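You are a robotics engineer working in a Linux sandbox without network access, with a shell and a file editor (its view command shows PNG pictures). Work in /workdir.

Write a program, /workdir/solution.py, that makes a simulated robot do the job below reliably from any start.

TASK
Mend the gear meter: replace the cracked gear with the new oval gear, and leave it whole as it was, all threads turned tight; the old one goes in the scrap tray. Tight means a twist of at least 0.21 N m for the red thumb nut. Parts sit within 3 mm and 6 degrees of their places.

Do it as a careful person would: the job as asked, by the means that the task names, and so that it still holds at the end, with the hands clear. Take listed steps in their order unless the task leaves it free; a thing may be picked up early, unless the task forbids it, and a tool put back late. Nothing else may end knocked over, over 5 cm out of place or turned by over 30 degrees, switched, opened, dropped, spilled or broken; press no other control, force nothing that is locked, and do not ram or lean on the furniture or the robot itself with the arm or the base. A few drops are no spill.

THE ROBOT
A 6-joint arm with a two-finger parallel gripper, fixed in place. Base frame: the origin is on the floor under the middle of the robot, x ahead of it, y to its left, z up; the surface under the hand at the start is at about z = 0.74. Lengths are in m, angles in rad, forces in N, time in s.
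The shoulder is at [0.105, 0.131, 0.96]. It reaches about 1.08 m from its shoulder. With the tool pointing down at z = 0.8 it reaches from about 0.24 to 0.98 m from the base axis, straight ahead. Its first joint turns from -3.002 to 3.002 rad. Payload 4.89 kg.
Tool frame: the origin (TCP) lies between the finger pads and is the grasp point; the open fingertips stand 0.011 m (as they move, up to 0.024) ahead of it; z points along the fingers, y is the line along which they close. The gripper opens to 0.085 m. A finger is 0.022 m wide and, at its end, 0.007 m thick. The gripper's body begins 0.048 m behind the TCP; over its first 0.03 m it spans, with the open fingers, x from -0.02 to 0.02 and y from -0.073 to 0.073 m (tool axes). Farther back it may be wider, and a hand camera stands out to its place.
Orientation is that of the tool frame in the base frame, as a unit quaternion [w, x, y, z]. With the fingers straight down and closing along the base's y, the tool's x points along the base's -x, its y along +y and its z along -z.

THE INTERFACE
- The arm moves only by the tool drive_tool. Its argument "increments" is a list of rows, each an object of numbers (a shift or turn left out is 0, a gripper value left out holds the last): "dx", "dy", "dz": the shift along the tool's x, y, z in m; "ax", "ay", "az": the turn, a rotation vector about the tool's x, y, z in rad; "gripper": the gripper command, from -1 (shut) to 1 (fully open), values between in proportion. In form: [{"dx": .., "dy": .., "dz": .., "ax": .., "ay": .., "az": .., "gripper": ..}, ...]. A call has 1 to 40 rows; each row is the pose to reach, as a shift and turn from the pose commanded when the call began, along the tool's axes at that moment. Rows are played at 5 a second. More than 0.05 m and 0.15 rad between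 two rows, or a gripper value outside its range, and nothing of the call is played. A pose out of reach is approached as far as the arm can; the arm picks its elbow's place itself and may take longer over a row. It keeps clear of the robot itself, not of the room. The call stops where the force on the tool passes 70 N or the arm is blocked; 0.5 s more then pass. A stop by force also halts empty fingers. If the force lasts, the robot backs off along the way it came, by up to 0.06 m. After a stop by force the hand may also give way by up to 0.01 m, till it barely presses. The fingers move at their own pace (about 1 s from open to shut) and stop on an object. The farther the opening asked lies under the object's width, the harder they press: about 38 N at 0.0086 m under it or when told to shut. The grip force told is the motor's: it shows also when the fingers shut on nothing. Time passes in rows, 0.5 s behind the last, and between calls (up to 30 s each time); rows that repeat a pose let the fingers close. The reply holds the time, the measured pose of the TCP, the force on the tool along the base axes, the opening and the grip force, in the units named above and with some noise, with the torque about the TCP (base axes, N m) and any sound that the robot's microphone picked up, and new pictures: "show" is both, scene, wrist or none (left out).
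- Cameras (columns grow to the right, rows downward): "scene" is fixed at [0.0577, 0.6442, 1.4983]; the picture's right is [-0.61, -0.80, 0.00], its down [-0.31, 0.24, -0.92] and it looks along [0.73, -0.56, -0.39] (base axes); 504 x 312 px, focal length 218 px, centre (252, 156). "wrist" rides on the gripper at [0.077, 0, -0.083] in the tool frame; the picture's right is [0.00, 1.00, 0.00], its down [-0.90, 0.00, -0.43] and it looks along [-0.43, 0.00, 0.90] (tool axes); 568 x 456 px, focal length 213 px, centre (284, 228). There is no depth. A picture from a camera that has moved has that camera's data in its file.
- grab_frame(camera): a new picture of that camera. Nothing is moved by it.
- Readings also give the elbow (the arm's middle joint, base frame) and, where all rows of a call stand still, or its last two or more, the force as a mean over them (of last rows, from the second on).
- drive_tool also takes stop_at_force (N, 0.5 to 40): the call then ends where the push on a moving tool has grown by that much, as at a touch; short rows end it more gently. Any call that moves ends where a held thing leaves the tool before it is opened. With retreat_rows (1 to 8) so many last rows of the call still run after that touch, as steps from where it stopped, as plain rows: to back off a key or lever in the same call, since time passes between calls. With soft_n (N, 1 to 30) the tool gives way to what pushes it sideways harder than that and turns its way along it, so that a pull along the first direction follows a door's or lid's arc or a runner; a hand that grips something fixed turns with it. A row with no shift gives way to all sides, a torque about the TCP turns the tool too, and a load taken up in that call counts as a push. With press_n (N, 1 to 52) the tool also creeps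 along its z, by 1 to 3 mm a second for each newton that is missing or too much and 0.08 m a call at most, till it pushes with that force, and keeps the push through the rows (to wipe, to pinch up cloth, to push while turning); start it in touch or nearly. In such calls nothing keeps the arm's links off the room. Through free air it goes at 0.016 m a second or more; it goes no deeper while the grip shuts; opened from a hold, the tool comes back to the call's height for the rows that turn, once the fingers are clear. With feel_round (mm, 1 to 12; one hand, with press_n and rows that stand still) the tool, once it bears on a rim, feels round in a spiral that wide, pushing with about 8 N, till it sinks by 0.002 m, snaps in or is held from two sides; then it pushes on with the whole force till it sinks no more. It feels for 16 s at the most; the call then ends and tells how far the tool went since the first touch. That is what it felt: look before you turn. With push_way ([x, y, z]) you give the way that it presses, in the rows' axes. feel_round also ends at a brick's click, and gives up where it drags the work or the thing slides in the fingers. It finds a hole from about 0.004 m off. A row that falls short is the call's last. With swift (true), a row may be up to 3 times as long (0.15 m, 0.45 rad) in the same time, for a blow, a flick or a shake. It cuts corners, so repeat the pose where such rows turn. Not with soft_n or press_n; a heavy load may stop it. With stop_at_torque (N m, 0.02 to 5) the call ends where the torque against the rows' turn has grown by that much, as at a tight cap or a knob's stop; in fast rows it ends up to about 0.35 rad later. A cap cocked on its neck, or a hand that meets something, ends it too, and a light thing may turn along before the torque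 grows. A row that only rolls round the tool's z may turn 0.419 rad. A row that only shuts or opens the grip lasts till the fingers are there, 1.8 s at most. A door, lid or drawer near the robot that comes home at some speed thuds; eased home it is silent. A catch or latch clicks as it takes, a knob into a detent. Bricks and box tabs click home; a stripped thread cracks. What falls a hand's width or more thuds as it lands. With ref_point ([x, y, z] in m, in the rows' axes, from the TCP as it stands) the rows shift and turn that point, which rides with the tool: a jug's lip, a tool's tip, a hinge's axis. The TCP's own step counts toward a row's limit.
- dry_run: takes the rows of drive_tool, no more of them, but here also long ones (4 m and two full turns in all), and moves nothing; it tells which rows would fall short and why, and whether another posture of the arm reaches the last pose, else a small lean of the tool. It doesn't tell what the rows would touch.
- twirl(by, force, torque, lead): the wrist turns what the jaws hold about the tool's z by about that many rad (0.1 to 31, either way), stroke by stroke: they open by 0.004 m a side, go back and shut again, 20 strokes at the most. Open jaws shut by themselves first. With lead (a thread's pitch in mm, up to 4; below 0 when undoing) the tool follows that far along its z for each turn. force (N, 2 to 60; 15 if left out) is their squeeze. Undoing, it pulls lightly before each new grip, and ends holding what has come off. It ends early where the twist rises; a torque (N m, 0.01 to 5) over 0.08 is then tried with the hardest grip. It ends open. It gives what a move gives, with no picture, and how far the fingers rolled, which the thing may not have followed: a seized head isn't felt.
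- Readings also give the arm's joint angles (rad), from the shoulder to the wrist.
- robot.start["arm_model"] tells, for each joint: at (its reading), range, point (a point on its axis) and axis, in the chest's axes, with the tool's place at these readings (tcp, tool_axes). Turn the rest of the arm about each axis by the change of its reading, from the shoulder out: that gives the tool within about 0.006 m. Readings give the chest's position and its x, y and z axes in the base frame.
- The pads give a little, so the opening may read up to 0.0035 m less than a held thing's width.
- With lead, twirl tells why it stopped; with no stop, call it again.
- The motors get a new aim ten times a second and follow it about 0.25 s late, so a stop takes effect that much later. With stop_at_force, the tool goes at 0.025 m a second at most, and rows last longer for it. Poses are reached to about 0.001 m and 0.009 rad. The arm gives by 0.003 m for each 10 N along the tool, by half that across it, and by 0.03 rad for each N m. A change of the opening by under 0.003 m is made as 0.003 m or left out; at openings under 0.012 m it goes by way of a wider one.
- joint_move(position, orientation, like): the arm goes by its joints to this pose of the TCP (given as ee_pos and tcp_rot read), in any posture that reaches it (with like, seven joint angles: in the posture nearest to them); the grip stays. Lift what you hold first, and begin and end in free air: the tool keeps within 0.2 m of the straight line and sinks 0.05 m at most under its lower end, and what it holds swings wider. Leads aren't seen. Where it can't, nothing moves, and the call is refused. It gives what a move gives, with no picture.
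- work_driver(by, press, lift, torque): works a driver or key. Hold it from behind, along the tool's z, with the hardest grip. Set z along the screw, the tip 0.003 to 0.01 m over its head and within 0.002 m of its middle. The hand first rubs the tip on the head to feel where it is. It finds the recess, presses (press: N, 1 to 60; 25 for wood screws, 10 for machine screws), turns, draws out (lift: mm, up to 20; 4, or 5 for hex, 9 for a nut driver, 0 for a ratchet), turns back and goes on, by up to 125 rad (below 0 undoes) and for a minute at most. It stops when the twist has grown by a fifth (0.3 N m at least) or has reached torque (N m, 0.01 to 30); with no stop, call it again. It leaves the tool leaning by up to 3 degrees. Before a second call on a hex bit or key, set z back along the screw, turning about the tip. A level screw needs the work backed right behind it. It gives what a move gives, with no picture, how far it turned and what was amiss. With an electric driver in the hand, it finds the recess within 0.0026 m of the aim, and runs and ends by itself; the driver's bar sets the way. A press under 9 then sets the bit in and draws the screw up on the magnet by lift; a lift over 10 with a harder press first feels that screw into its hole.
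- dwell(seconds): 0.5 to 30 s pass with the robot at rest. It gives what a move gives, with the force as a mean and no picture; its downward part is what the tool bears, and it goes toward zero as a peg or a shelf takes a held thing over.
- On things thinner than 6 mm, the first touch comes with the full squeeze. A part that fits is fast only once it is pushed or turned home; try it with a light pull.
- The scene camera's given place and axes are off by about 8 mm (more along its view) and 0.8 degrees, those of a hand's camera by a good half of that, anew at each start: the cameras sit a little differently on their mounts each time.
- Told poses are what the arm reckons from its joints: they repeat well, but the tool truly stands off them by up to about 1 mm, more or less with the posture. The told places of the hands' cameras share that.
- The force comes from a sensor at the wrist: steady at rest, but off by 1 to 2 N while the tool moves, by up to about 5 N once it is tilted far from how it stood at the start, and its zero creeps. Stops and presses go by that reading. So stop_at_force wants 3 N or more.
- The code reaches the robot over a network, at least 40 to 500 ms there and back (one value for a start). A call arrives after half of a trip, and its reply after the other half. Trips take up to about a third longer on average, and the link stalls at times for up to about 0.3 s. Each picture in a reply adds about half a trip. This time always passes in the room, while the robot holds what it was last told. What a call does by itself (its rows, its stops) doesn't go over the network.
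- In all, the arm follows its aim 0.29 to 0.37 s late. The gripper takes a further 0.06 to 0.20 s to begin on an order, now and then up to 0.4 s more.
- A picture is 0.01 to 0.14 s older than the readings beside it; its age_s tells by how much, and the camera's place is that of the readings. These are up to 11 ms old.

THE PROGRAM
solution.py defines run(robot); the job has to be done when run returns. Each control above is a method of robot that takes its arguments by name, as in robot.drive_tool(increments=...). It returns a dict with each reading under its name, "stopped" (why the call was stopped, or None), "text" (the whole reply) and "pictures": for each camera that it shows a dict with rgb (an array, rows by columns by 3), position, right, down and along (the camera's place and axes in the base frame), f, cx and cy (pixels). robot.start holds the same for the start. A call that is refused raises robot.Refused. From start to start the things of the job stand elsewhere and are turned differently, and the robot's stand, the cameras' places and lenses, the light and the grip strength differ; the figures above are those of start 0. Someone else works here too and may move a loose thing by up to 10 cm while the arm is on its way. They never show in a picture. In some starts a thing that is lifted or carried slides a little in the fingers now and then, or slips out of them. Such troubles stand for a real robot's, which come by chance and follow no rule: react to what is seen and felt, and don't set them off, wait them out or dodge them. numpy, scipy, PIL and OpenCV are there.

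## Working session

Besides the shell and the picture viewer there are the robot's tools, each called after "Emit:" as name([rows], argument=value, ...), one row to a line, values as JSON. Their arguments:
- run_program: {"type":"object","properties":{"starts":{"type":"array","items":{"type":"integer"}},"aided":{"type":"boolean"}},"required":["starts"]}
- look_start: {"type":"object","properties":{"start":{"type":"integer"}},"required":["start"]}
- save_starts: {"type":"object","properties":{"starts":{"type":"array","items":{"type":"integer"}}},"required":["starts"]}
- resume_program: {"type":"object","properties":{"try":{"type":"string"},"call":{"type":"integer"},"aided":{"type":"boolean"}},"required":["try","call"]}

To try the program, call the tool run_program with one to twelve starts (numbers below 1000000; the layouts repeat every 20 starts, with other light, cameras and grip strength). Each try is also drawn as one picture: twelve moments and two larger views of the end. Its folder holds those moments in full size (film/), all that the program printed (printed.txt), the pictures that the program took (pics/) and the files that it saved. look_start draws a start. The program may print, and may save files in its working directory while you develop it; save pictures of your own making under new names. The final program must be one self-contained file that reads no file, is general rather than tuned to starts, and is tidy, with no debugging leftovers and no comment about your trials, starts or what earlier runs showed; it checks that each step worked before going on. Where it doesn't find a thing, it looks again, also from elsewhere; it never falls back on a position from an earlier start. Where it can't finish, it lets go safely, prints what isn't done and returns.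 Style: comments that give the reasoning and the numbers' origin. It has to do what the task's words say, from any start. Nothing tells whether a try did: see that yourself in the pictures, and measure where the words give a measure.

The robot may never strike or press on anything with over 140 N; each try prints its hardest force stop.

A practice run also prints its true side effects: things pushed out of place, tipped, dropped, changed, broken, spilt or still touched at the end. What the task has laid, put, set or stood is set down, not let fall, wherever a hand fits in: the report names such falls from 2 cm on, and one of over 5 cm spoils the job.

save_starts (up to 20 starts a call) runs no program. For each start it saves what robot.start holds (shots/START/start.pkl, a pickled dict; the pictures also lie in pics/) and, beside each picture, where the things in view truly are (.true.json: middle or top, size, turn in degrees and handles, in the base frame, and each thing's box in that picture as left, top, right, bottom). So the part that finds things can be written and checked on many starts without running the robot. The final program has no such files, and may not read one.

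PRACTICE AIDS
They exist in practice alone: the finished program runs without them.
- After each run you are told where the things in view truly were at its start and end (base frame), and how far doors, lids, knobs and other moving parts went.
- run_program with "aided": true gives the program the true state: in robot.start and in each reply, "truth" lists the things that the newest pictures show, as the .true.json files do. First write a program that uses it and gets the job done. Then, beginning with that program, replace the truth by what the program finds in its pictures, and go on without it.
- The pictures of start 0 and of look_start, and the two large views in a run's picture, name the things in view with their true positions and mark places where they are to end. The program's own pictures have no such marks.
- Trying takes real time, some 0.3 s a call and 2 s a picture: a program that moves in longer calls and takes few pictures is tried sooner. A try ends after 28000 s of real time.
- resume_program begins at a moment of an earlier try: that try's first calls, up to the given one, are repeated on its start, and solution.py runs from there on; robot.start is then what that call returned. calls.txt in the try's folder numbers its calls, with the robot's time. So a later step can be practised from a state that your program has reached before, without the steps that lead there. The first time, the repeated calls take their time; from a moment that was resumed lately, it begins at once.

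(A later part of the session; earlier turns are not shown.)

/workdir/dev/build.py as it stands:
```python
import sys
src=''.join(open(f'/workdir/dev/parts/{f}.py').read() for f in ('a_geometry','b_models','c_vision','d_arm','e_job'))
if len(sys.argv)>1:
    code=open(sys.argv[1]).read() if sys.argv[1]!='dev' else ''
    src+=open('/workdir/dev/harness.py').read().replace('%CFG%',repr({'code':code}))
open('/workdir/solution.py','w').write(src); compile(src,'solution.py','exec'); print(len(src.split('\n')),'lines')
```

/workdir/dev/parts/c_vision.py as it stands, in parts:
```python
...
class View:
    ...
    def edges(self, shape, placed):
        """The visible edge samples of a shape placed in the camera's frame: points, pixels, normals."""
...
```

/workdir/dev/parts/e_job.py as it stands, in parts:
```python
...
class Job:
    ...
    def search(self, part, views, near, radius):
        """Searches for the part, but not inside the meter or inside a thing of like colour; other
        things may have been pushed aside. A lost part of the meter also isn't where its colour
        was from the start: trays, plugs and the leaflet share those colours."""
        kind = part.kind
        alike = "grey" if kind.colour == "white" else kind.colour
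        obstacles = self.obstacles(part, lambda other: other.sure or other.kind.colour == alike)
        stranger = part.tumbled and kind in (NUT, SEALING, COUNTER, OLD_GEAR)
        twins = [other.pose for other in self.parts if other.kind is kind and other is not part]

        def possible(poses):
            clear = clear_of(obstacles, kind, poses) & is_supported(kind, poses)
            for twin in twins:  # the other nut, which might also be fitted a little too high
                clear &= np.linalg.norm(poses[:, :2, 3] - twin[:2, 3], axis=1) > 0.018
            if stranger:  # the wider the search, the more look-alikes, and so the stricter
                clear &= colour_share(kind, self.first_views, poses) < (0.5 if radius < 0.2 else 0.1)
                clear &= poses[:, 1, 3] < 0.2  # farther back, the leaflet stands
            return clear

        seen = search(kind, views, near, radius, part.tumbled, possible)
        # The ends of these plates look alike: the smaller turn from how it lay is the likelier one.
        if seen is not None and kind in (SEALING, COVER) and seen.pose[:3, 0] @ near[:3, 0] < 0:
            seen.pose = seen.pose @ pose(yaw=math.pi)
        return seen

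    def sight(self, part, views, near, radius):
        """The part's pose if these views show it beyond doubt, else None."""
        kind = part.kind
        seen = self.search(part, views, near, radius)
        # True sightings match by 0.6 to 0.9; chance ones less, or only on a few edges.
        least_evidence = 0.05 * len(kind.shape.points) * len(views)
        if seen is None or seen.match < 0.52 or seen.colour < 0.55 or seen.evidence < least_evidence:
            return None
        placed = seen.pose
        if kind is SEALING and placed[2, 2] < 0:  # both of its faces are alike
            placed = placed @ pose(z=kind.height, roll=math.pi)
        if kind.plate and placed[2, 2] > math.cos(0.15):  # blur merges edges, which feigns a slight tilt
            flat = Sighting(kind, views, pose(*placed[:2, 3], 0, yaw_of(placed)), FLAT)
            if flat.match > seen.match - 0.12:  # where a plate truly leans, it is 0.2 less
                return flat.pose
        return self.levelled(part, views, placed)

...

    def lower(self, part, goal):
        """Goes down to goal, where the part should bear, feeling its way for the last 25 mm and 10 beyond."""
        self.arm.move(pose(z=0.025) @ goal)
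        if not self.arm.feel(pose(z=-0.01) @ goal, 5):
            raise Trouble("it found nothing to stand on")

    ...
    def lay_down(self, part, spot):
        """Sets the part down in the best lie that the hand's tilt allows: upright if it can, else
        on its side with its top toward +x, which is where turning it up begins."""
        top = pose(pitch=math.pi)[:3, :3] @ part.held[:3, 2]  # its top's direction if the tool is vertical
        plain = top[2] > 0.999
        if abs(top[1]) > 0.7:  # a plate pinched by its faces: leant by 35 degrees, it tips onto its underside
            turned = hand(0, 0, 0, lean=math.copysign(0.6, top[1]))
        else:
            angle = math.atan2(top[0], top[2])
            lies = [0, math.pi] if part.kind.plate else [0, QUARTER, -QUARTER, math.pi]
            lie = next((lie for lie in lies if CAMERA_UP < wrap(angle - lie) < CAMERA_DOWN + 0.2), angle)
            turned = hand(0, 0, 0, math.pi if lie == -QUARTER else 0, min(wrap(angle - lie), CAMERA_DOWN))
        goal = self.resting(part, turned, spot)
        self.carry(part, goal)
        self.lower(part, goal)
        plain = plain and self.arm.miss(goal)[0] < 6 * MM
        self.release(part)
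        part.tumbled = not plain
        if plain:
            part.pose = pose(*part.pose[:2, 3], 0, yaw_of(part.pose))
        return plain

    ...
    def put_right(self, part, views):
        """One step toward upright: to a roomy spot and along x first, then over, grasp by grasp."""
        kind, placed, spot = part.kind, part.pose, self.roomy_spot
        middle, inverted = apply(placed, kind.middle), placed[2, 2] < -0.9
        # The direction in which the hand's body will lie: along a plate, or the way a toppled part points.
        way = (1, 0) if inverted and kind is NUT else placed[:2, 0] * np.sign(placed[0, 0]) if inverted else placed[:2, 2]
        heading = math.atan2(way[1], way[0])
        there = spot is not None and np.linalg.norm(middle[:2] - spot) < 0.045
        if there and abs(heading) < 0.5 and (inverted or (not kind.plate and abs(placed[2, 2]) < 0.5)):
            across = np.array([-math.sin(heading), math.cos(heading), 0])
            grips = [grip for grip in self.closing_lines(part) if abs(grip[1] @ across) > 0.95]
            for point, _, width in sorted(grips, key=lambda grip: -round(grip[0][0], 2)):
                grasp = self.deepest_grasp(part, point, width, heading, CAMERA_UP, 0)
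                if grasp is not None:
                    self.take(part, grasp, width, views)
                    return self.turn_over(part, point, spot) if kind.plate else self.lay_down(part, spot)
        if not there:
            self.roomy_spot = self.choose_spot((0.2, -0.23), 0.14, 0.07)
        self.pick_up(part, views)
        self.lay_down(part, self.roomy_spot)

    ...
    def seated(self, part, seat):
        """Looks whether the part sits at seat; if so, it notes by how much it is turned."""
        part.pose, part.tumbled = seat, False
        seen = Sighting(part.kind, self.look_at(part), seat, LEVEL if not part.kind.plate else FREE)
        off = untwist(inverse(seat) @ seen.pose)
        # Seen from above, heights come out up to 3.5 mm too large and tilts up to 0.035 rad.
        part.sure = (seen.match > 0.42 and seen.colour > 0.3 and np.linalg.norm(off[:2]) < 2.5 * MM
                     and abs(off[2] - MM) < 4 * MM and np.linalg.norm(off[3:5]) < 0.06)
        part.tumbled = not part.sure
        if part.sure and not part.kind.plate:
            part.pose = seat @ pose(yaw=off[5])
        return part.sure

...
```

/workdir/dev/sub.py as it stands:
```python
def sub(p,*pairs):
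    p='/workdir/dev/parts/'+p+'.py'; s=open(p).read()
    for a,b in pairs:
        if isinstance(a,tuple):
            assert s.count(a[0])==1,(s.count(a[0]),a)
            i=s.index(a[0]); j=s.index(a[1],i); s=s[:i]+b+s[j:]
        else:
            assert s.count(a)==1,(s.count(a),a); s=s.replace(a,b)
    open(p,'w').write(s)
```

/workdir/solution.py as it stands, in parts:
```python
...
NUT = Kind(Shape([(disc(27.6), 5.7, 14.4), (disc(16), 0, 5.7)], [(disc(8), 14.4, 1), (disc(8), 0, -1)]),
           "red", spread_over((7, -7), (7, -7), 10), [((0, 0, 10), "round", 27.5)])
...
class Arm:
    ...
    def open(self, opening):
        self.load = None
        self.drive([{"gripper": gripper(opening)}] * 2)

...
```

```bash
cd /workdir && sed -i 's/\btrials\b/variants/g' dev/parts/c_vision.py && cat > /tmp/e.py <<'E'
exec(open('/workdir/dev/sub.py').read())
sub('e_job',
('    def lower(self, part, goal):\n        """Goes down to goal, where the part should bear,','    def lower(self, goal):\n        """Goes down to goal, where the held part should bear,'),
('''        way = (1, 0) if inverted and kind is NUT else placed[:2, 0] * np.sign(placed[0, 0]) if inverted else placed[:2, 2]
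''','''        way = placed[:2, 2]
        if inverted:
            way = (1, 0) if kind is NUT else placed[:2, 0] * np.sign(placed[0, 0])
'''),
('        # True sightings match by 0.6 to 0.9; chance ones less, or only on a few edges.','        # The real thing shows more than half of its edges; a look-alike fewer, or it is mostly hidden.'),
('''            if flat.match > seen.match - 0.12:  # where a plate truly leans, it is 0.2 less''','''            if flat.match > seen.match - 0.12:  # a plate that truly leans loses a whole edge, a fifth of its match'''),
('        # Seen from above, heights come out up to 3.5 mm too large and tilts up to 0.035 rad.','        # From above, a pixel is worth about 3 mm of height or 0.04 rad of tilt, so these are judged loosely.'),
('''was from the start: trays, plugs''','''was before the meter was opened: trays, plugs'''))
E
python3 /tmp/e.py && sed -i 's/self\.lower(part, goal)/self.lower(goal)/' dev/parts/e_job.py && python3 dev/build.py && awk 'length>120{print FILENAME": "FNR": "length}' solution.py; grep -n 'lower(' solution.py dev/harness.py; sed -n '836,842p;512,522p' solution.py; grep -n '#' solution.py | cut -c1-170 | sed 's/^\([0-9]*\):.*#/\1: #/'
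```

```text
1470 lines
solution.py:1096:    def lower(self, goal):
solution.py:1121:        self.lower(goal)
solution.py:1163:        self.lower(goal)
solution.py:1332:            self.lower(goal)
    scale = MM / np.r_[1, 1, 1, levers] * (1, 1, tumbled, tumbled, tumbled, 1)
    for keep, step in ((400, 8), (300, 6), (200, 5), (100, 4), (60, 3), (40, 3), (30, 2), (20, 1.5), (12, 1)):
        kept = best_of(keep, scores, poses, kind)
        variants = np.repeat(poses[kept], 40, axis=0)
        jitter = random.normal(size=(len(variants), 6)) * scale * step * (random.random((len(variants), 6)) < 0.6)
        middles = variants[:, :3, :3] @ kind.middle + variants[:, :3, 3] + jitter[:, :3]
        variants[:, :3, :3] = variants[:, :3, :3] @ Rotation.from_rotvec(jitter[:, 3:]).as_matrix()
        variants[:, :3, 3] = middles - variants[:, :3, :3] @ kind.middle
        poses, scores = np.r_[poses[kept], variants], np.r_[scores[kept], score(variants)]

    def best_fit(guesses):

    def search(self, part, views, near, radius):
        """Searches for the part, but not inside the meter or inside a thing of like colour; other
        things may have been pushed aside. A lost part of the meter also isn't where its colour
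        was before the meter was opened: trays, plugs and the leaflet share those colours."""
        kind = part.kind
        alike = "grey" if kind.colour == "white" else kind.colour
20: # ---------------------------------------------------------------- poses (4 x 4 matrices)
57: # ---------------------------------------------------------------- shapes (made in mm)
142: # ---------------------------------------------------------------- the meter and its parts
143: # Sizes are the meter's own, in mm. A part's origin is the middle of its underside. The meter's
144: # frame stands on the bench: x along the studs, y toward the back, z up.
219: # ---------------------------------------------------------------- the hand
255: # ---------------------------------------------------------------- seeing
271: # by hue, since a sheen turns it pink
299: # an edge then counts the same in light and in shade
456: # so that a few samples can't make a match
457: # Between look-alike poses, each edge that is there speaks for one and each missing against.
481: # a long plate tips mainly about its length
511: # a turn moves the edges as far as a shift
527: # Turned end for end or over, most parts look nearly the same: let the details decide.
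566: # ---------------------------------------------------------------- the arm
589: # the work frame in the base frame
590: # the true camera in the frame of the told one
591: # the width of what is held
657: # less than a half turn, which a rotation vector could not tell apart
717: # ---------------------------------------------------------------- the job
721: # how much wider than a part the fingers open
722: # N m: the 0.21 asked plus the sensor's noise, and half as much again
724: # the nut's foot when tight, and resting on the thread's start
725: # rad, half to each side: farther round, the fingers would meet the counter head
726: # tilts at which the hand just clears the bench
727: # Camera places (x, y, z, heading) in the meter's frame. Opposite headings and wide shifts let the
728: # camera's mounting error be told from the meter's own pose.
740: # None until it has been seen
741: # it sits on the meter, where nobody moves it
742: # it may lie anyhow
743: # its pose in the tool's frame
744: # grasps that failed since it was last taken
776: # only to be kept clear of
778: # where a tumbled part was taken to be turned up
779: # the bench round the meter before anything was laid on it
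781: # ------------------------------------------------------------ finding things
796: # the nuts and the scrap tray
806: # The leaflet shows the meter too; a picture of it fails from a second side.
834: # blanks out the meter, whose parts will move
849: # the other nut, which might also be fitted a little too high
851: # the wider the search, the more look-alikes, and so the stricter
853: # farther back, the leaflet stands
857: # The ends of these plates look alike: the smaller turn from how it lay is the likelier one.
866: # The real thing shows more than half of its edges; a look-alike fewer, or it is mostly hidden.
871: # both of its faces are alike
873: # blur merges edges, which feigns a slight tilt
875: # a plate that truly leans loses a whole edge, a fifth of its match
897: # the hand comes no nearer to the leaflet at the back than the part is
905: # it may have slid back down its studs
910: # Someone may shift it by 0.1 m, and a fall takes it farther; a fresh sighting is within 0.04 m.
941: # the cover is hard to tell from the bench
953: # with room for the fingers
955: # ------------------------------------------------------------ taking hold
963: # the nut's own turn means nothing
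981: # Only the pads may touch the part itself, and they shift a tumbled plate as they close.
1004: # Of the two ways round, first the one with the camera to the left or toward the robot.
1034: # all else equal, toward the robot
1061: # from here on, a mishap may leave it anyhow
1066: # the pads centre it, and square a plate
1110: # its top's direction if the tool is vertical
1112: # a plate pinched by its faces: leant by 35 degrees, it tips onto its underside
1129: # ------------------------------------------------------------ putting a tumbled part right
1135: # The direction in which the hand's body will lie: along a plate, or the way a toppled part points.
1174: # ------------------------------------------------------------ moving a part to where it is wanted
1183: # it fell into its place
1186: # prodding at it would only push the tray about
1195: # the same grasp would be out of reach again
1255: # a gear or nut is the same either way round
1265: # a slide too small to be seen may leave it that short
1266: # it bears on a rim, or on the shoulder below the studs' thread
1278: # From above, a pixel is worth about 3 mm of height or 0.04 rad of tilt, so these are judged loosely.
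1298: # ------------------------------------------------------------ the gears
1357: # ------------------------------------------------------------ the nuts
1389: # the arm gives, so a fast nut pulls back with about 10 N
1430: # ------------------------------------------------------------ all in order
```

```bash
cd /workdir && sed -i 's/# From above, a pixel is worth about 3 mm of height or 0.04 rad of tilt, so these are judged loosely./# From above, a pixel or two are worth 3 mm of height or 0.04 rad of tilt, so these are judged loosely./' dev/parts/e_job.py && python3 dev/build.py && awk 'length>120' solution.py; grep -c 'harness\|pickle\|open(' solution.py; grep -n 'open(' solution.py | grep -v 'arm.open\|def open'; cp solution.py dev/final_v1.py
```

```text
1470 lines
6
```

Emit:
run_program(starts=[700,701,702,703,704,705,706,707,708,709])

```text
start 700: the program ran to its end; ended at 1284 s after 535 calls; force stops 0; side effects: none; picture: runs/027_start700/film.png
truly, at the start (base frame, m): oval gear middle [0.666, 0.47, 0.755], turned -74.0 degrees; sealing plate middle [0.67, 0.14, 0.786], turned -90.0 degrees; bearing cover middle [0.67, 0.14, 0.797], turned -90.0 degrees; counter head middle [0.67, 0.14, 0.814], turned -90.0 degrees; red thumb nut middle [0.67, 0.185, 0.818], turned -90.0 degrees; red thumb nut middle [0.67, 0.095, 0.818], turned -90.0 degrees; scrap tray top [0.72, -0.075, 0.744], turned -90.0 degrees; spanner middle [0.41, 0.295, 0.744], turned -87.0 degrees; green spares tray middle [0.72, 0.345, 0.745], turned -90.0 degrees
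truly, at the end (base frame, m): sealing plate middle [0.67, 0.14, 0.786], turned -90.0 degrees; bearing cover middle [0.67, 0.14, 0.797], turned -90.0 degrees; counter head middle [0.67, 0.14, 0.814], turned -90.0 degrees; red thumb nut middle [0.67, 0.185, 0.818], turned -33.0 degrees; red thumb nut middle [0.67, 0.095, 0.818], turned -32.0 degrees; cracked gear middle [0.72, -0.076, 0.759], turned -84.0 degrees; scrap tray top [0.72, -0.075, 0.744], turned -90.0 degrees; scrap tray middle [0.72, -0.075, 0.751], turned -90.0 degrees; gear meter leaflet middle [0.916, 0.114, 0.873], turned -87.0 degrees; green spares tray middle [0.72, 0.345, 0.745], turned -90.0 degrees; spanner middle [0.41, 0.295, 0.744], turned -87.0 degrees; red plug middle [0.708, -0.26, 0.746], turned -90.0 degrees; red lead middle [0.601, -0.292, 0.743]
done: find the meter
done: unscrew the left nut
done: unscrew the right nut
done: take off the counter head
done: take off the bearing cover
sealing plate: it left the fingers; looking again
sealing plate: it left the fingers; looking again
done: take off the sealing plate
done: put the cracked gear in the scrap tray
done: fit the new gear
done: put back the sealing plate
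done: put back the bearing cover
done: put back the counter head
left nut: tightened to 0.31 N m
done: screw on the left nut
right nut: tightened to 0.34 N m
done: screw on the right nut

start 701: the program ran to its end; ended at 1307 s after 504 calls; force stops 0; side effects: none; picture: runs/027_start701/film.png
truly, at the start (base frame, m): oval gear middle [0.585, 0.054, 0.755], turned -89.0 degrees; sealing plate middle [0.72, -0.06, 0.786], turned -90.0 degrees; bearing cover middle [0.72, -0.06, 0.797], turned -90.0 degrees; counter head middle [0.72, -0.06, 0.814], turned -90.0 degrees; red thumb nut middle [0.72, -0.105, 0.818], turned -90.0 degrees; scrap tray top [0.77, -0.275, 0.744], turned -90.0 degrees; spanner middle [0.46, 0.095, 0.744], turned -87.0 degrees
truly, at the end (base frame, m): sealing plate middle [0.72, -0.059, 0.786], turned -90.0 degrees; bearing cover middle [0.72, -0.06, 0.797], turned -90.0 degrees; counter head middle [0.72, -0.06, 0.814], turned -90.0 degrees; red thumb nut middle [0.72, -0.015, 0.818], turned -90.0 degrees; red thumb nut middle [0.72, -0.105, 0.818], turned -70.0 degrees; cracked gear middle [0.769, -0.275, 0.759], turned -90.0 degrees; scrap tray top [0.77, -0.275, 0.744], turned -90.0 degrees; scrap tray middle [0.77, -0.275, 0.751], turned -90.0 degrees; gear meter leaflet middle [0.957, -0.167, 0.873], turned -88.0 degrees; green spares tray middle [0.77, 0.145, 0.745], turned -90.0 degrees; spanner middle [0.46, 0.095, 0.744], turned -87.0 degrees; red plug middle [0.758, -0.46, 0.746], turned -90.0 degrees; red lead middle [0.651, -0.492, 0.743]
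done: find the meter
done: unscrew the left nut
done: unscrew the right nut
done: take off the counter head
bearing cover: it left the fingers; looking again
done: take off the bearing cover
done: take off the sealing plate
done: put the cracked gear in the scrap tray
new gear: it has been moved; looking again
done: fit the new gear
done: put back the sealing plate
done: put back the bearing cover
done: put back the counter head
left nut: tightened to 0.35 N m
done: screw on the left nut
right nut: tightened to 0.43 N m
done: screw on the right nut

start 702: the program ran to its end; ended at 1213 s after 463 calls; force stops 0; side effects: none; picture: runs/027_start702/film.png
truly, at the start (base frame, m): oval gear middle [0.58, 0.163, 0.759], turned -51.0 degrees; sealing plate middle [0.62, -0.06, 0.786], turned -90.0 degrees; bearing cover middle [0.62, -0.06, 0.797], turned -90.0 degrees; counter head middle [0.62, -0.06, 0.814], turned -90.0 degrees; red thumb nut middle [0.62, -0.015, 0.818], turned -90.0 degrees; red thumb nut middle [0.62, -0.105, 0.818], turned -90.0 degrees; scrap tray top [0.67, -0.275, 0.744], turned -90.0 degrees; green spares tray middle [0.556, 0.178, 0.745], turned -85.0 degrees; spanner middle [0.36, 0.095, 0.744], turned -87.0 degrees
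truly, at the end (base frame, m): sealing plate middle [0.62, -0.06, 0.786], turned -90.0 degrees; bearing cover middle [0.62, -0.059, 0.797], turned -90.0 degrees; counter head middle [0.62, -0.059, 0.814], turned -90.0 degrees; red thumb nut middle [0.62, -0.015, 0.818], turned -61.0 degrees; red thumb nut middle [0.62, -0.105, 0.818], turned -67.0 degrees; cracked gear middle [0.67, -0.275, 0.759], turned -90.0 degrees; scrap tray top [0.67, -0.275, 0.744], turned -90.0 degrees; scrap tray middle [0.67, -0.275, 0.751], turned -90.0 degrees; gear meter leaflet middle [0.861, 0.059, 0.873], turned -83.0 degrees; green spares tray middle [0.556, 0.178, 0.745], turned -85.0 degrees; spanner middle [0.36, 0.095, 0.744], turned -87.0 degrees; red plug middle [0.658, -0.46, 0.746], turned -90.0 degrees; red lead middle [0.551, -0.492, 0.743]
done: find the meter
done: unscrew the left nut
done: unscrew the right nut
done: take off the counter head
done: take off the bearing cover
done: take off the sealing plate
done: put the cracked gear in the scrap tray
done: fit the new gear
done: put back the sealing plate
done: put back the bearing cover
done: put back the counter head
left nut: tightened to 0.36 N m
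done: screw on the left nut
right nut: tightened to 0.35 N m
done: screw on the right nut

start 703: the program ran to its end; ended at 1212 s after 520 calls; force stops 0; side effects: none; picture: runs/027_start703/film.png
truly, at the start (base frame, m): oval gear middle [0.648, -0.001, 0.755], turned -127.0 degrees; sealing plate middle [0.77, -0.06, 0.786], turned -90.0 degrees; bearing cover middle [0.77, -0.06, 0.797], turned -90.0 degrees; counter head middle [0.77, -0.06, 0.814], turned -90.0 degrees; red thumb nut middle [0.77, -0.015, 0.818], turned -90.0 degrees; red thumb nut middle [0.77, -0.105, 0.818], turned -90.0 degrees; scrap tray top [0.82, -0.275, 0.744], turned -90.0 degrees
truly, at the end (base frame, m): sealing plate middle [0.77, -0.06, 0.786], turned -90.0 degrees; bearing cover middle [0.771, -0.059, 0.797], turned -90.0 degrees; counter head middle [0.771, -0.06, 0.814], turned -90.0 degrees; red thumb nut middle [0.77, -0.015, 0.818], turned -52.0 degrees; red thumb nut middle [0.77, -0.105, 0.818], turned -27.0 degrees; cracked gear middle [0.82, -0.275, 0.759], turned -76.0 degrees; scrap tray top [0.82, -0.275, 0.744], turned -90.0 degrees; gear meter leaflet middle [0.994, -0.077, 0.873], turned -88.0 degrees; scrap tray middle [0.82, -0.275, 0.751], turned -90.0 degrees; green spares tray middle [0.82, 0.145, 0.745], turned -90.0 degrees; spanner middle [0.51, 0.095, 0.744], turned -87.0 degrees; red plug middle [0.808, -0.46, 0.746], turned -90.0 degrees; red lead middle [0.701, -0.492, 0.743]
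done: find the meter
done: unscrew the left nut
done: unscrew the right nut
counter head: it left the fingers; looking again
counter head: the fingers had no room, so it was drawn out; looking again
done: take off the counter head
done: take off the bearing cover
done: take off the sealing plate
done: put the cracked gear in the scrap tray
done: fit the new gear
done: put back the sealing plate
done: put back the bearing cover
done: put back the counter head
left nut: it has been moved; looking again
left nut: tightened to 0.33 N m
done: screw on the left nut
right nut: tightened to 0.34 N m
done: screw on the right nut

start 704: the program ran to its end; ended at 1198 s after 460 calls; force stops 0; side effects: none; picture: runs/027_start704/film.png
truly, at the start (base frame, m): oval gear middle [0.707, -0.036, 0.755], turned 116.0 degrees; sealing plate middle [0.62, -0.11, 0.786], turned -90.0 degrees; bearing cover middle [0.62, -0.11, 0.797], turned -90.0 degrees; counter head middle [0.62, -0.11, 0.814], turned -90.0 degrees; red thumb nut middle [0.62, -0.065, 0.818], turned -90.0 degrees; red thumb nut middle [0.62, -0.155, 0.818], turned -90.0 degrees; scrap tray top [0.67, -0.325, 0.744], turned -90.0 degrees; gear meter leaflet middle [0.891, -0.08, 0.873], turned -89.0 degrees; green spares tray middle [0.67, 0.095, 0.745], turned -90.0 degrees; scrap tray middle [0.67, -0.325, 0.751], turned -90.0 degrees
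truly, at the end (base frame, m): sealing plate middle [0.62, -0.11, 0.786], turned -90.0 degrees; bearing cover middle [0.62, -0.11, 0.797], turned -90.0 degrees; counter head middle [0.62, -0.109, 0.814], turned -90.0 degrees; red thumb nut middle [0.62, -0.065, 0.818], turned -32.0 degrees; red thumb nut middle [0.62, -0.155, 0.818], turned -49.0 degrees; cracked gear middle [0.67, -0.325, 0.759], turned -89.0 degrees; scrap tray top [0.67, -0.325, 0.744], turned -90.0 degrees; scrap tray middle [0.67, -0.325, 0.751], turned -90.0 degrees; gear meter leaflet middle [0.891, -0.08, 0.873], turned -89.0 degrees; green spares tray middle [0.67, 0.095, 0.745], turned -90.0 degrees; spanner middle [0.36, 0.045, 0.744], turned -87.0 degrees; red plug middle [0.658, -0.51, 0.746], turned -90.0 degrees; red lead middle [0.551, -0.542, 0.743]
done: find the meter
done: unscrew the left nut
done: unscrew the right nut
done: take off the counter head
done: take off the bearing cover
done: take off the sealing plate
done: put the cracked gear in the scrap tray
done: fit the new gear
done: put back the sealing plate
done: put back the bearing cover
done: put back the counter head
left nut: tightened to 0.32 N m
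done: screw on the left nut
right nut: tightened to 0.39 N m
done: screw on the right nut

start 705: the program ran to its end; ended at 1266 s after 468 calls; force stops 0; side effects: none; picture: runs/027_start705/film.png
truly, at the start (base frame, m): oval gear middle [0.59, -0.002, 0.755], turned 97.0 degrees; sealing plate middle [0.72, -0.06, 0.786], turned -90.0 degrees; bearing cover middle [0.72, -0.06, 0.797], turned -90.0 degrees; counter head middle [0.72, -0.06, 0.814], turned -90.0 degrees; red thumb nut middle [0.72, -0.015, 0.818], turned -90.0 degrees; red thumb nut middle [0.72, -0.105, 0.818], turned -90.0 degrees; scrap tray top [0.77, -0.275, 0.744], turned -90.0 degrees; spanner middle [0.46, 0.095, 0.744], turned -87.0 degrees
truly, at the end (base frame, m): sealing plate middle [0.721, -0.059, 0.786], turned -90.0 degrees; bearing cover middle [0.721, -0.06, 0.797], turned -90.0 degrees; counter head middle [0.72, -0.06, 0.814], turned -90.0 degrees; red thumb nut middle [0.72, -0.015, 0.818], turned -95.0 degrees; red thumb nut middle [0.72, -0.105, 0.818], turned -51.0 degrees; cracked gear middle [0.767, -0.275, 0.759], turned -90.0 degrees; scrap tray top [0.77, -0.275, 0.744], turned -90.0 degrees; scrap tray middle [0.77, -0.275, 0.751], turned -90.0 degrees; gear meter leaflet middle [0.954, -0.171, 0.873], turned -83.0 degrees; green spares tray middle [0.77, 0.145, 0.745], turned -90.0 degrees; spanner middle [0.46, 0.095, 0.744], turned -87.0 degrees; red plug middle [0.758, -0.46, 0.746], turned -90.0 degrees; red lead middle [0.651, -0.492, 0.743]
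done: find the meter
done: unscrew the left nut
done: unscrew the right nut
done: take off the counter head
done: take off the bearing cover
done: take off the sealing plate
done: put the cracked gear in the scrap tray
done: fit the new gear
done: put back the sealing plate
done: put back the bearing cover
done: put back the counter head
left nut: tightened to 0.30 N m
done: screw on the left nut
right nut: tightened to 0.35 N m
done: screw on the right nut

start 706: the program ran to its end; ended at 1221 s after 496 calls; force stops 0; side effects: none; picture: runs/027_start706/film.png
truly, at the start (base frame, m): oval gear middle [0.835, -0.095, 0.755], turned 43.0 degrees; sealing plate middle [0.72, -0.06, 0.786], turned -90.0 degrees; bearing cover middle [0.72, -0.06, 0.797], turned -90.0 degrees; counter head middle [0.72, -0.06, 0.814], turned -90.0 degrees; red thumb nut middle [0.72, -0.015, 0.818], turned -90.0 degrees; red thumb nut middle [0.72, -0.105, 0.818], turned -90.0 degrees; scrap tray top [0.77, -0.275, 0.744], turned -90.0 degrees; spanner middle [0.46, 0.095, 0.744], turned -87.0 degrees
truly, at the end (base frame, m): sealing plate middle [0.72, -0.06, 0.786], turned -90.0 degrees; bearing cover middle [0.72, -0.06, 0.797], turned -90.0 degrees; counter head middle [0.72, -0.06, 0.814], turned -90.0 degrees; red thumb nut middle [0.72, -0.015, 0.818], turned -66.0 degrees; red thumb nut middle [0.72, -0.105, 0.818], turned -49.0 degrees; cracked gear middle [0.77, -0.275, 0.759], turned -90.0 degrees; scrap tray top [0.77, -0.275, 0.744], turned -90.0 degrees; scrap tray middle [0.77, -0.275, 0.751], turned -90.0 degrees; gear meter leaflet middle [0.993, -0.087, 0.873], turned -97.0 degrees; green spares tray middle [0.77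, 0.145, 0.745], turned -90.0 degrees; spanner middle [0.46, 0.095, 0.744], turned -87.0 degrees; red plug middle [0.758, -0.46, 0.746], turned -90.0 degrees; red lead middle [0.651, -0.492, 0.743]
done: find the meter
done: unscrew the left nut
done: unscrew the right nut
counter head: it left the fingers; looking again
done: take off the counter head
done: take off the bearing cover
done: take off the sealing plate
done: put the cracked gear in the scrap tray
done: fit the new gear
done: put back the sealing plate
done: put back the bearing cover
done: put back the counter head
left nut: tightened to 0.33 N m
done: screw on the left nut
right nut: tightened to 0.36 N m
done: screw on the right nut

start 707: the program ran to its end; ended at 1329 s after 495 calls; force stops 0; side effects: none; picture: runs/027_start707/film.png
truly, at the start (base frame, m): oval gear middle [0.506, -0.162, 0.755], turned -138.0 degrees; sealing plate middle [0.67, -0.16, 0.786], turned -90.0 degrees; bearing cover middle [0.67, -0.16, 0.797], turned -90.0 degrees; counter head middle [0.67, -0.16, 0.814], turned -90.0 degrees; red thumb nut middle [0.67, -0.115, 0.818], turned -90.0 degrees; red thumb nut middle [0.67, -0.205, 0.818], turned -90.0 degrees; scrap tray top [0.72, -0.375, 0.744], turned -90.0 degrees; spanner middle [0.41, -0.005, 0.744], turned -87.0 degrees; green spares tray middle [0.72, 0.045, 0.745], turned -90.0 degrees
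truly, at the end (base frame, m): sealing plate middle [0.67, -0.16, 0.786], turned -90.0 degrees; bearing cover middle [0.67, -0.161, 0.797], turned -90.0 degrees; counter head middle [0.671, -0.16, 0.814], turned -90.0 degrees; red thumb nut middle [0.67, -0.115, 0.818], turned -54.0 degrees; red thumb nut middle [0.67, -0.205, 0.818], turned -58.0 degrees; cracked gear middle [0.721, -0.375, 0.759], turned -90.0 degrees; scrap tray top [0.72, -0.375, 0.744], turned -90.0 degrees; scrap tray middle [0.72, -0.375, 0.751], turned -90.0 degrees; gear meter leaflet middle [0.945, -0.266, 0.873], turned -96.0 degrees; green spares tray middle [0.72, 0.045, 0.745], turned -90.0 degrees; spanner middle [0.41, -0.005, 0.744], turned -87.0 degrees; red plug middle [0.708, -0.56, 0.746], turned -90.0 degrees; red lead middle [0.601, -0.592, 0.743]
done: find the meter
done: unscrew the left nut
done: unscrew the right nut
done: take off the counter head
bearing cover: it left the fingers; looking again
done: take off the bearing cover
done: take off the sealing plate
done: put the cracked gear in the scrap tray
done: fit the new gear
sealing plate: it left the fingers; looking again
done: put back the sealing plate
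done: put back the bearing cover
done: put back the counter head
left nut: tightened to 0.34 N m
done: screw on the left nut
right nut: tightened to 0.36 N m
done: screw on the right nut

start 708: the program ran to its end; ended at 1132 s after 466 calls; force stops 0; side effects: none; picture: runs/027_start708/film.png
truly, at the start (base frame, m): oval gear middle [0.855, 0.203, 0.755], turned 62.0 degrees; sealing plate middle [0.67, -0.01, 0.786], turned -90.0 degrees; bearing cover middle [0.67, -0.01, 0.797], turned -90.0 degrees; counter head middle [0.67, -0.01, 0.814], turned -90.0 degrees; red thumb nut middle [0.67, 0.035, 0.818], turned -90.0 degrees; red thumb nut middle [0.67, -0.055, 0.818], turned -90.0 degrees; scrap tray top [0.72, -0.225, 0.744], turned -90.0 degrees; green spares tray middle [0.72, 0.195, 0.745], turned -90.0 degrees; spanner middle [0.41, 0.145, 0.744], turned -87.0 degrees
truly, at the end (base frame, m): sealing plate middle [0.67, -0.011, 0.786], turned -90.0 degrees; bearing cover middle [0.67, -0.01, 0.797], turned -90.0 degrees; counter head middle [0.67, -0.01, 0.814], turned -90.0 degrees; red thumb nut middle [0.67, 0.035, 0.818], turned -33.0 degrees; red thumb nut middle [0.67, -0.055, 0.818], turned -32.0 degrees; cracked gear middle [0.72, -0.225, 0.759], turned -90.0 degrees; scrap tray top [0.72, -0.225, 0.744], turned -90.0 degrees; scrap tray middle [0.72, -0.225, 0.751], turned -90.0 degrees; gear meter leaflet middle [0.952, -0.082, 0.873], turned -86.0 degrees; green spares tray middle [0.72, 0.195, 0.745], turned -90.0 degrees; spanner middle [0.41, 0.145, 0.744], turned -87.0 degrees; red plug middle [0.708, -0.41, 0.746], turned -90.0 degrees; red lead middle [0.601, -0.442, 0.743]
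done: find the meter
done: unscrew the left nut
done: unscrew the right nut
done: take off the counter head
done: take off the bearing cover
done: take off the sealing plate
done: put the cracked gear in the scrap tray
done: fit the new gear
done: put back the sealing plate
done: put back the bearing cover
done: put back the counter head
left nut: tightened to 0.32 N m
done: screw on the left nut
right nut: tightened to 0.33 N m
done: screw on the right nut

start 709: the program ran to its end; ended at 1565 s after 605 calls; force stops 0; side effects: none; picture: runs/027_start709/film.png
truly, at the start (base frame, m): oval gear middle [0.539, 0.087, 0.755], turned 24.0 degrees; sealing plate middle [0.62, -0.01, 0.786], turned -90.0 degrees; bearing cover middle [0.62, -0.01, 0.797], turned -90.0 degrees; counter head middle [0.62, -0.01, 0.814], turned -90.0 degrees; red thumb nut middle [0.62, 0.035, 0.818], turned -90.0 degrees; red thumb nut middle [0.62, -0.055, 0.818], turned -90.0 degrees; scrap tray top [0.67, -0.225, 0.744], turned -90.0 degrees; scrap tray middle [0.67, -0.225, 0.751], turned -90.0 degrees; gear meter leaflet middle [0.896, -0.008, 0.873], turned -88.0 degrees; green spares tray middle [0.67, 0.195, 0.745], turned -90.0 degrees; spanner middle [0.36, 0.145, 0.744], turned -87.0 degrees; red plug middle [0.658, -0.41, 0.746], turned -90.0 degrees
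truly, at the end (base frame, m): sealing plate middle [0.621, -0.01, 0.786], turned -90.0 degrees; bearing cover middle [0.62, -0.01, 0.797], turned -90.0 degrees; counter head middle [0.62, -0.01, 0.814], turned -90.0 degrees; red thumb nut middle [0.62, 0.035, 0.818], turned -60.0 degrees; red thumb nut middle [0.62, -0.055, 0.818], turned -73.0 degrees; cracked gear middle [0.671, -0.225, 0.759], turned -90.0 degrees; scrap tray top [0.67, -0.225, 0.744], turned -90.0 degrees; scrap tray middle [0.67, -0.225, 0.751], turned -90.0 degrees; gear meter leaflet middle [0.896, -0.008, 0.873], turned -88.0 degrees; green spares tray middle [0.67, 0.195, 0.745], turned -90.0 degrees; spanner middle [0.36, 0.145, 0.744], turned -87.0 degrees; red plug middle [0.658, -0.41, 0.746], turned -90.0 degrees; red lead middle [0.551, -0.442, 0.743]
done: find the meter
done: unscrew the left nut
done: unscrew the right nut
done: take off the counter head
done: take off the bearing cover
done: take off the sealing plate
done: put the cracked gear in the scrap tray
done: fit the new gear
sealing plate: it left the fingers; looking again
done: put back the sealing plate
bearing cover: it left the fingers; looking again
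done: put back the bearing cover
done: put back the counter head
left nut: tightened to 0.27 N m
done: screw on the left nut
right nut: tightened to 0.33 N m
done: screw on the right nut
```

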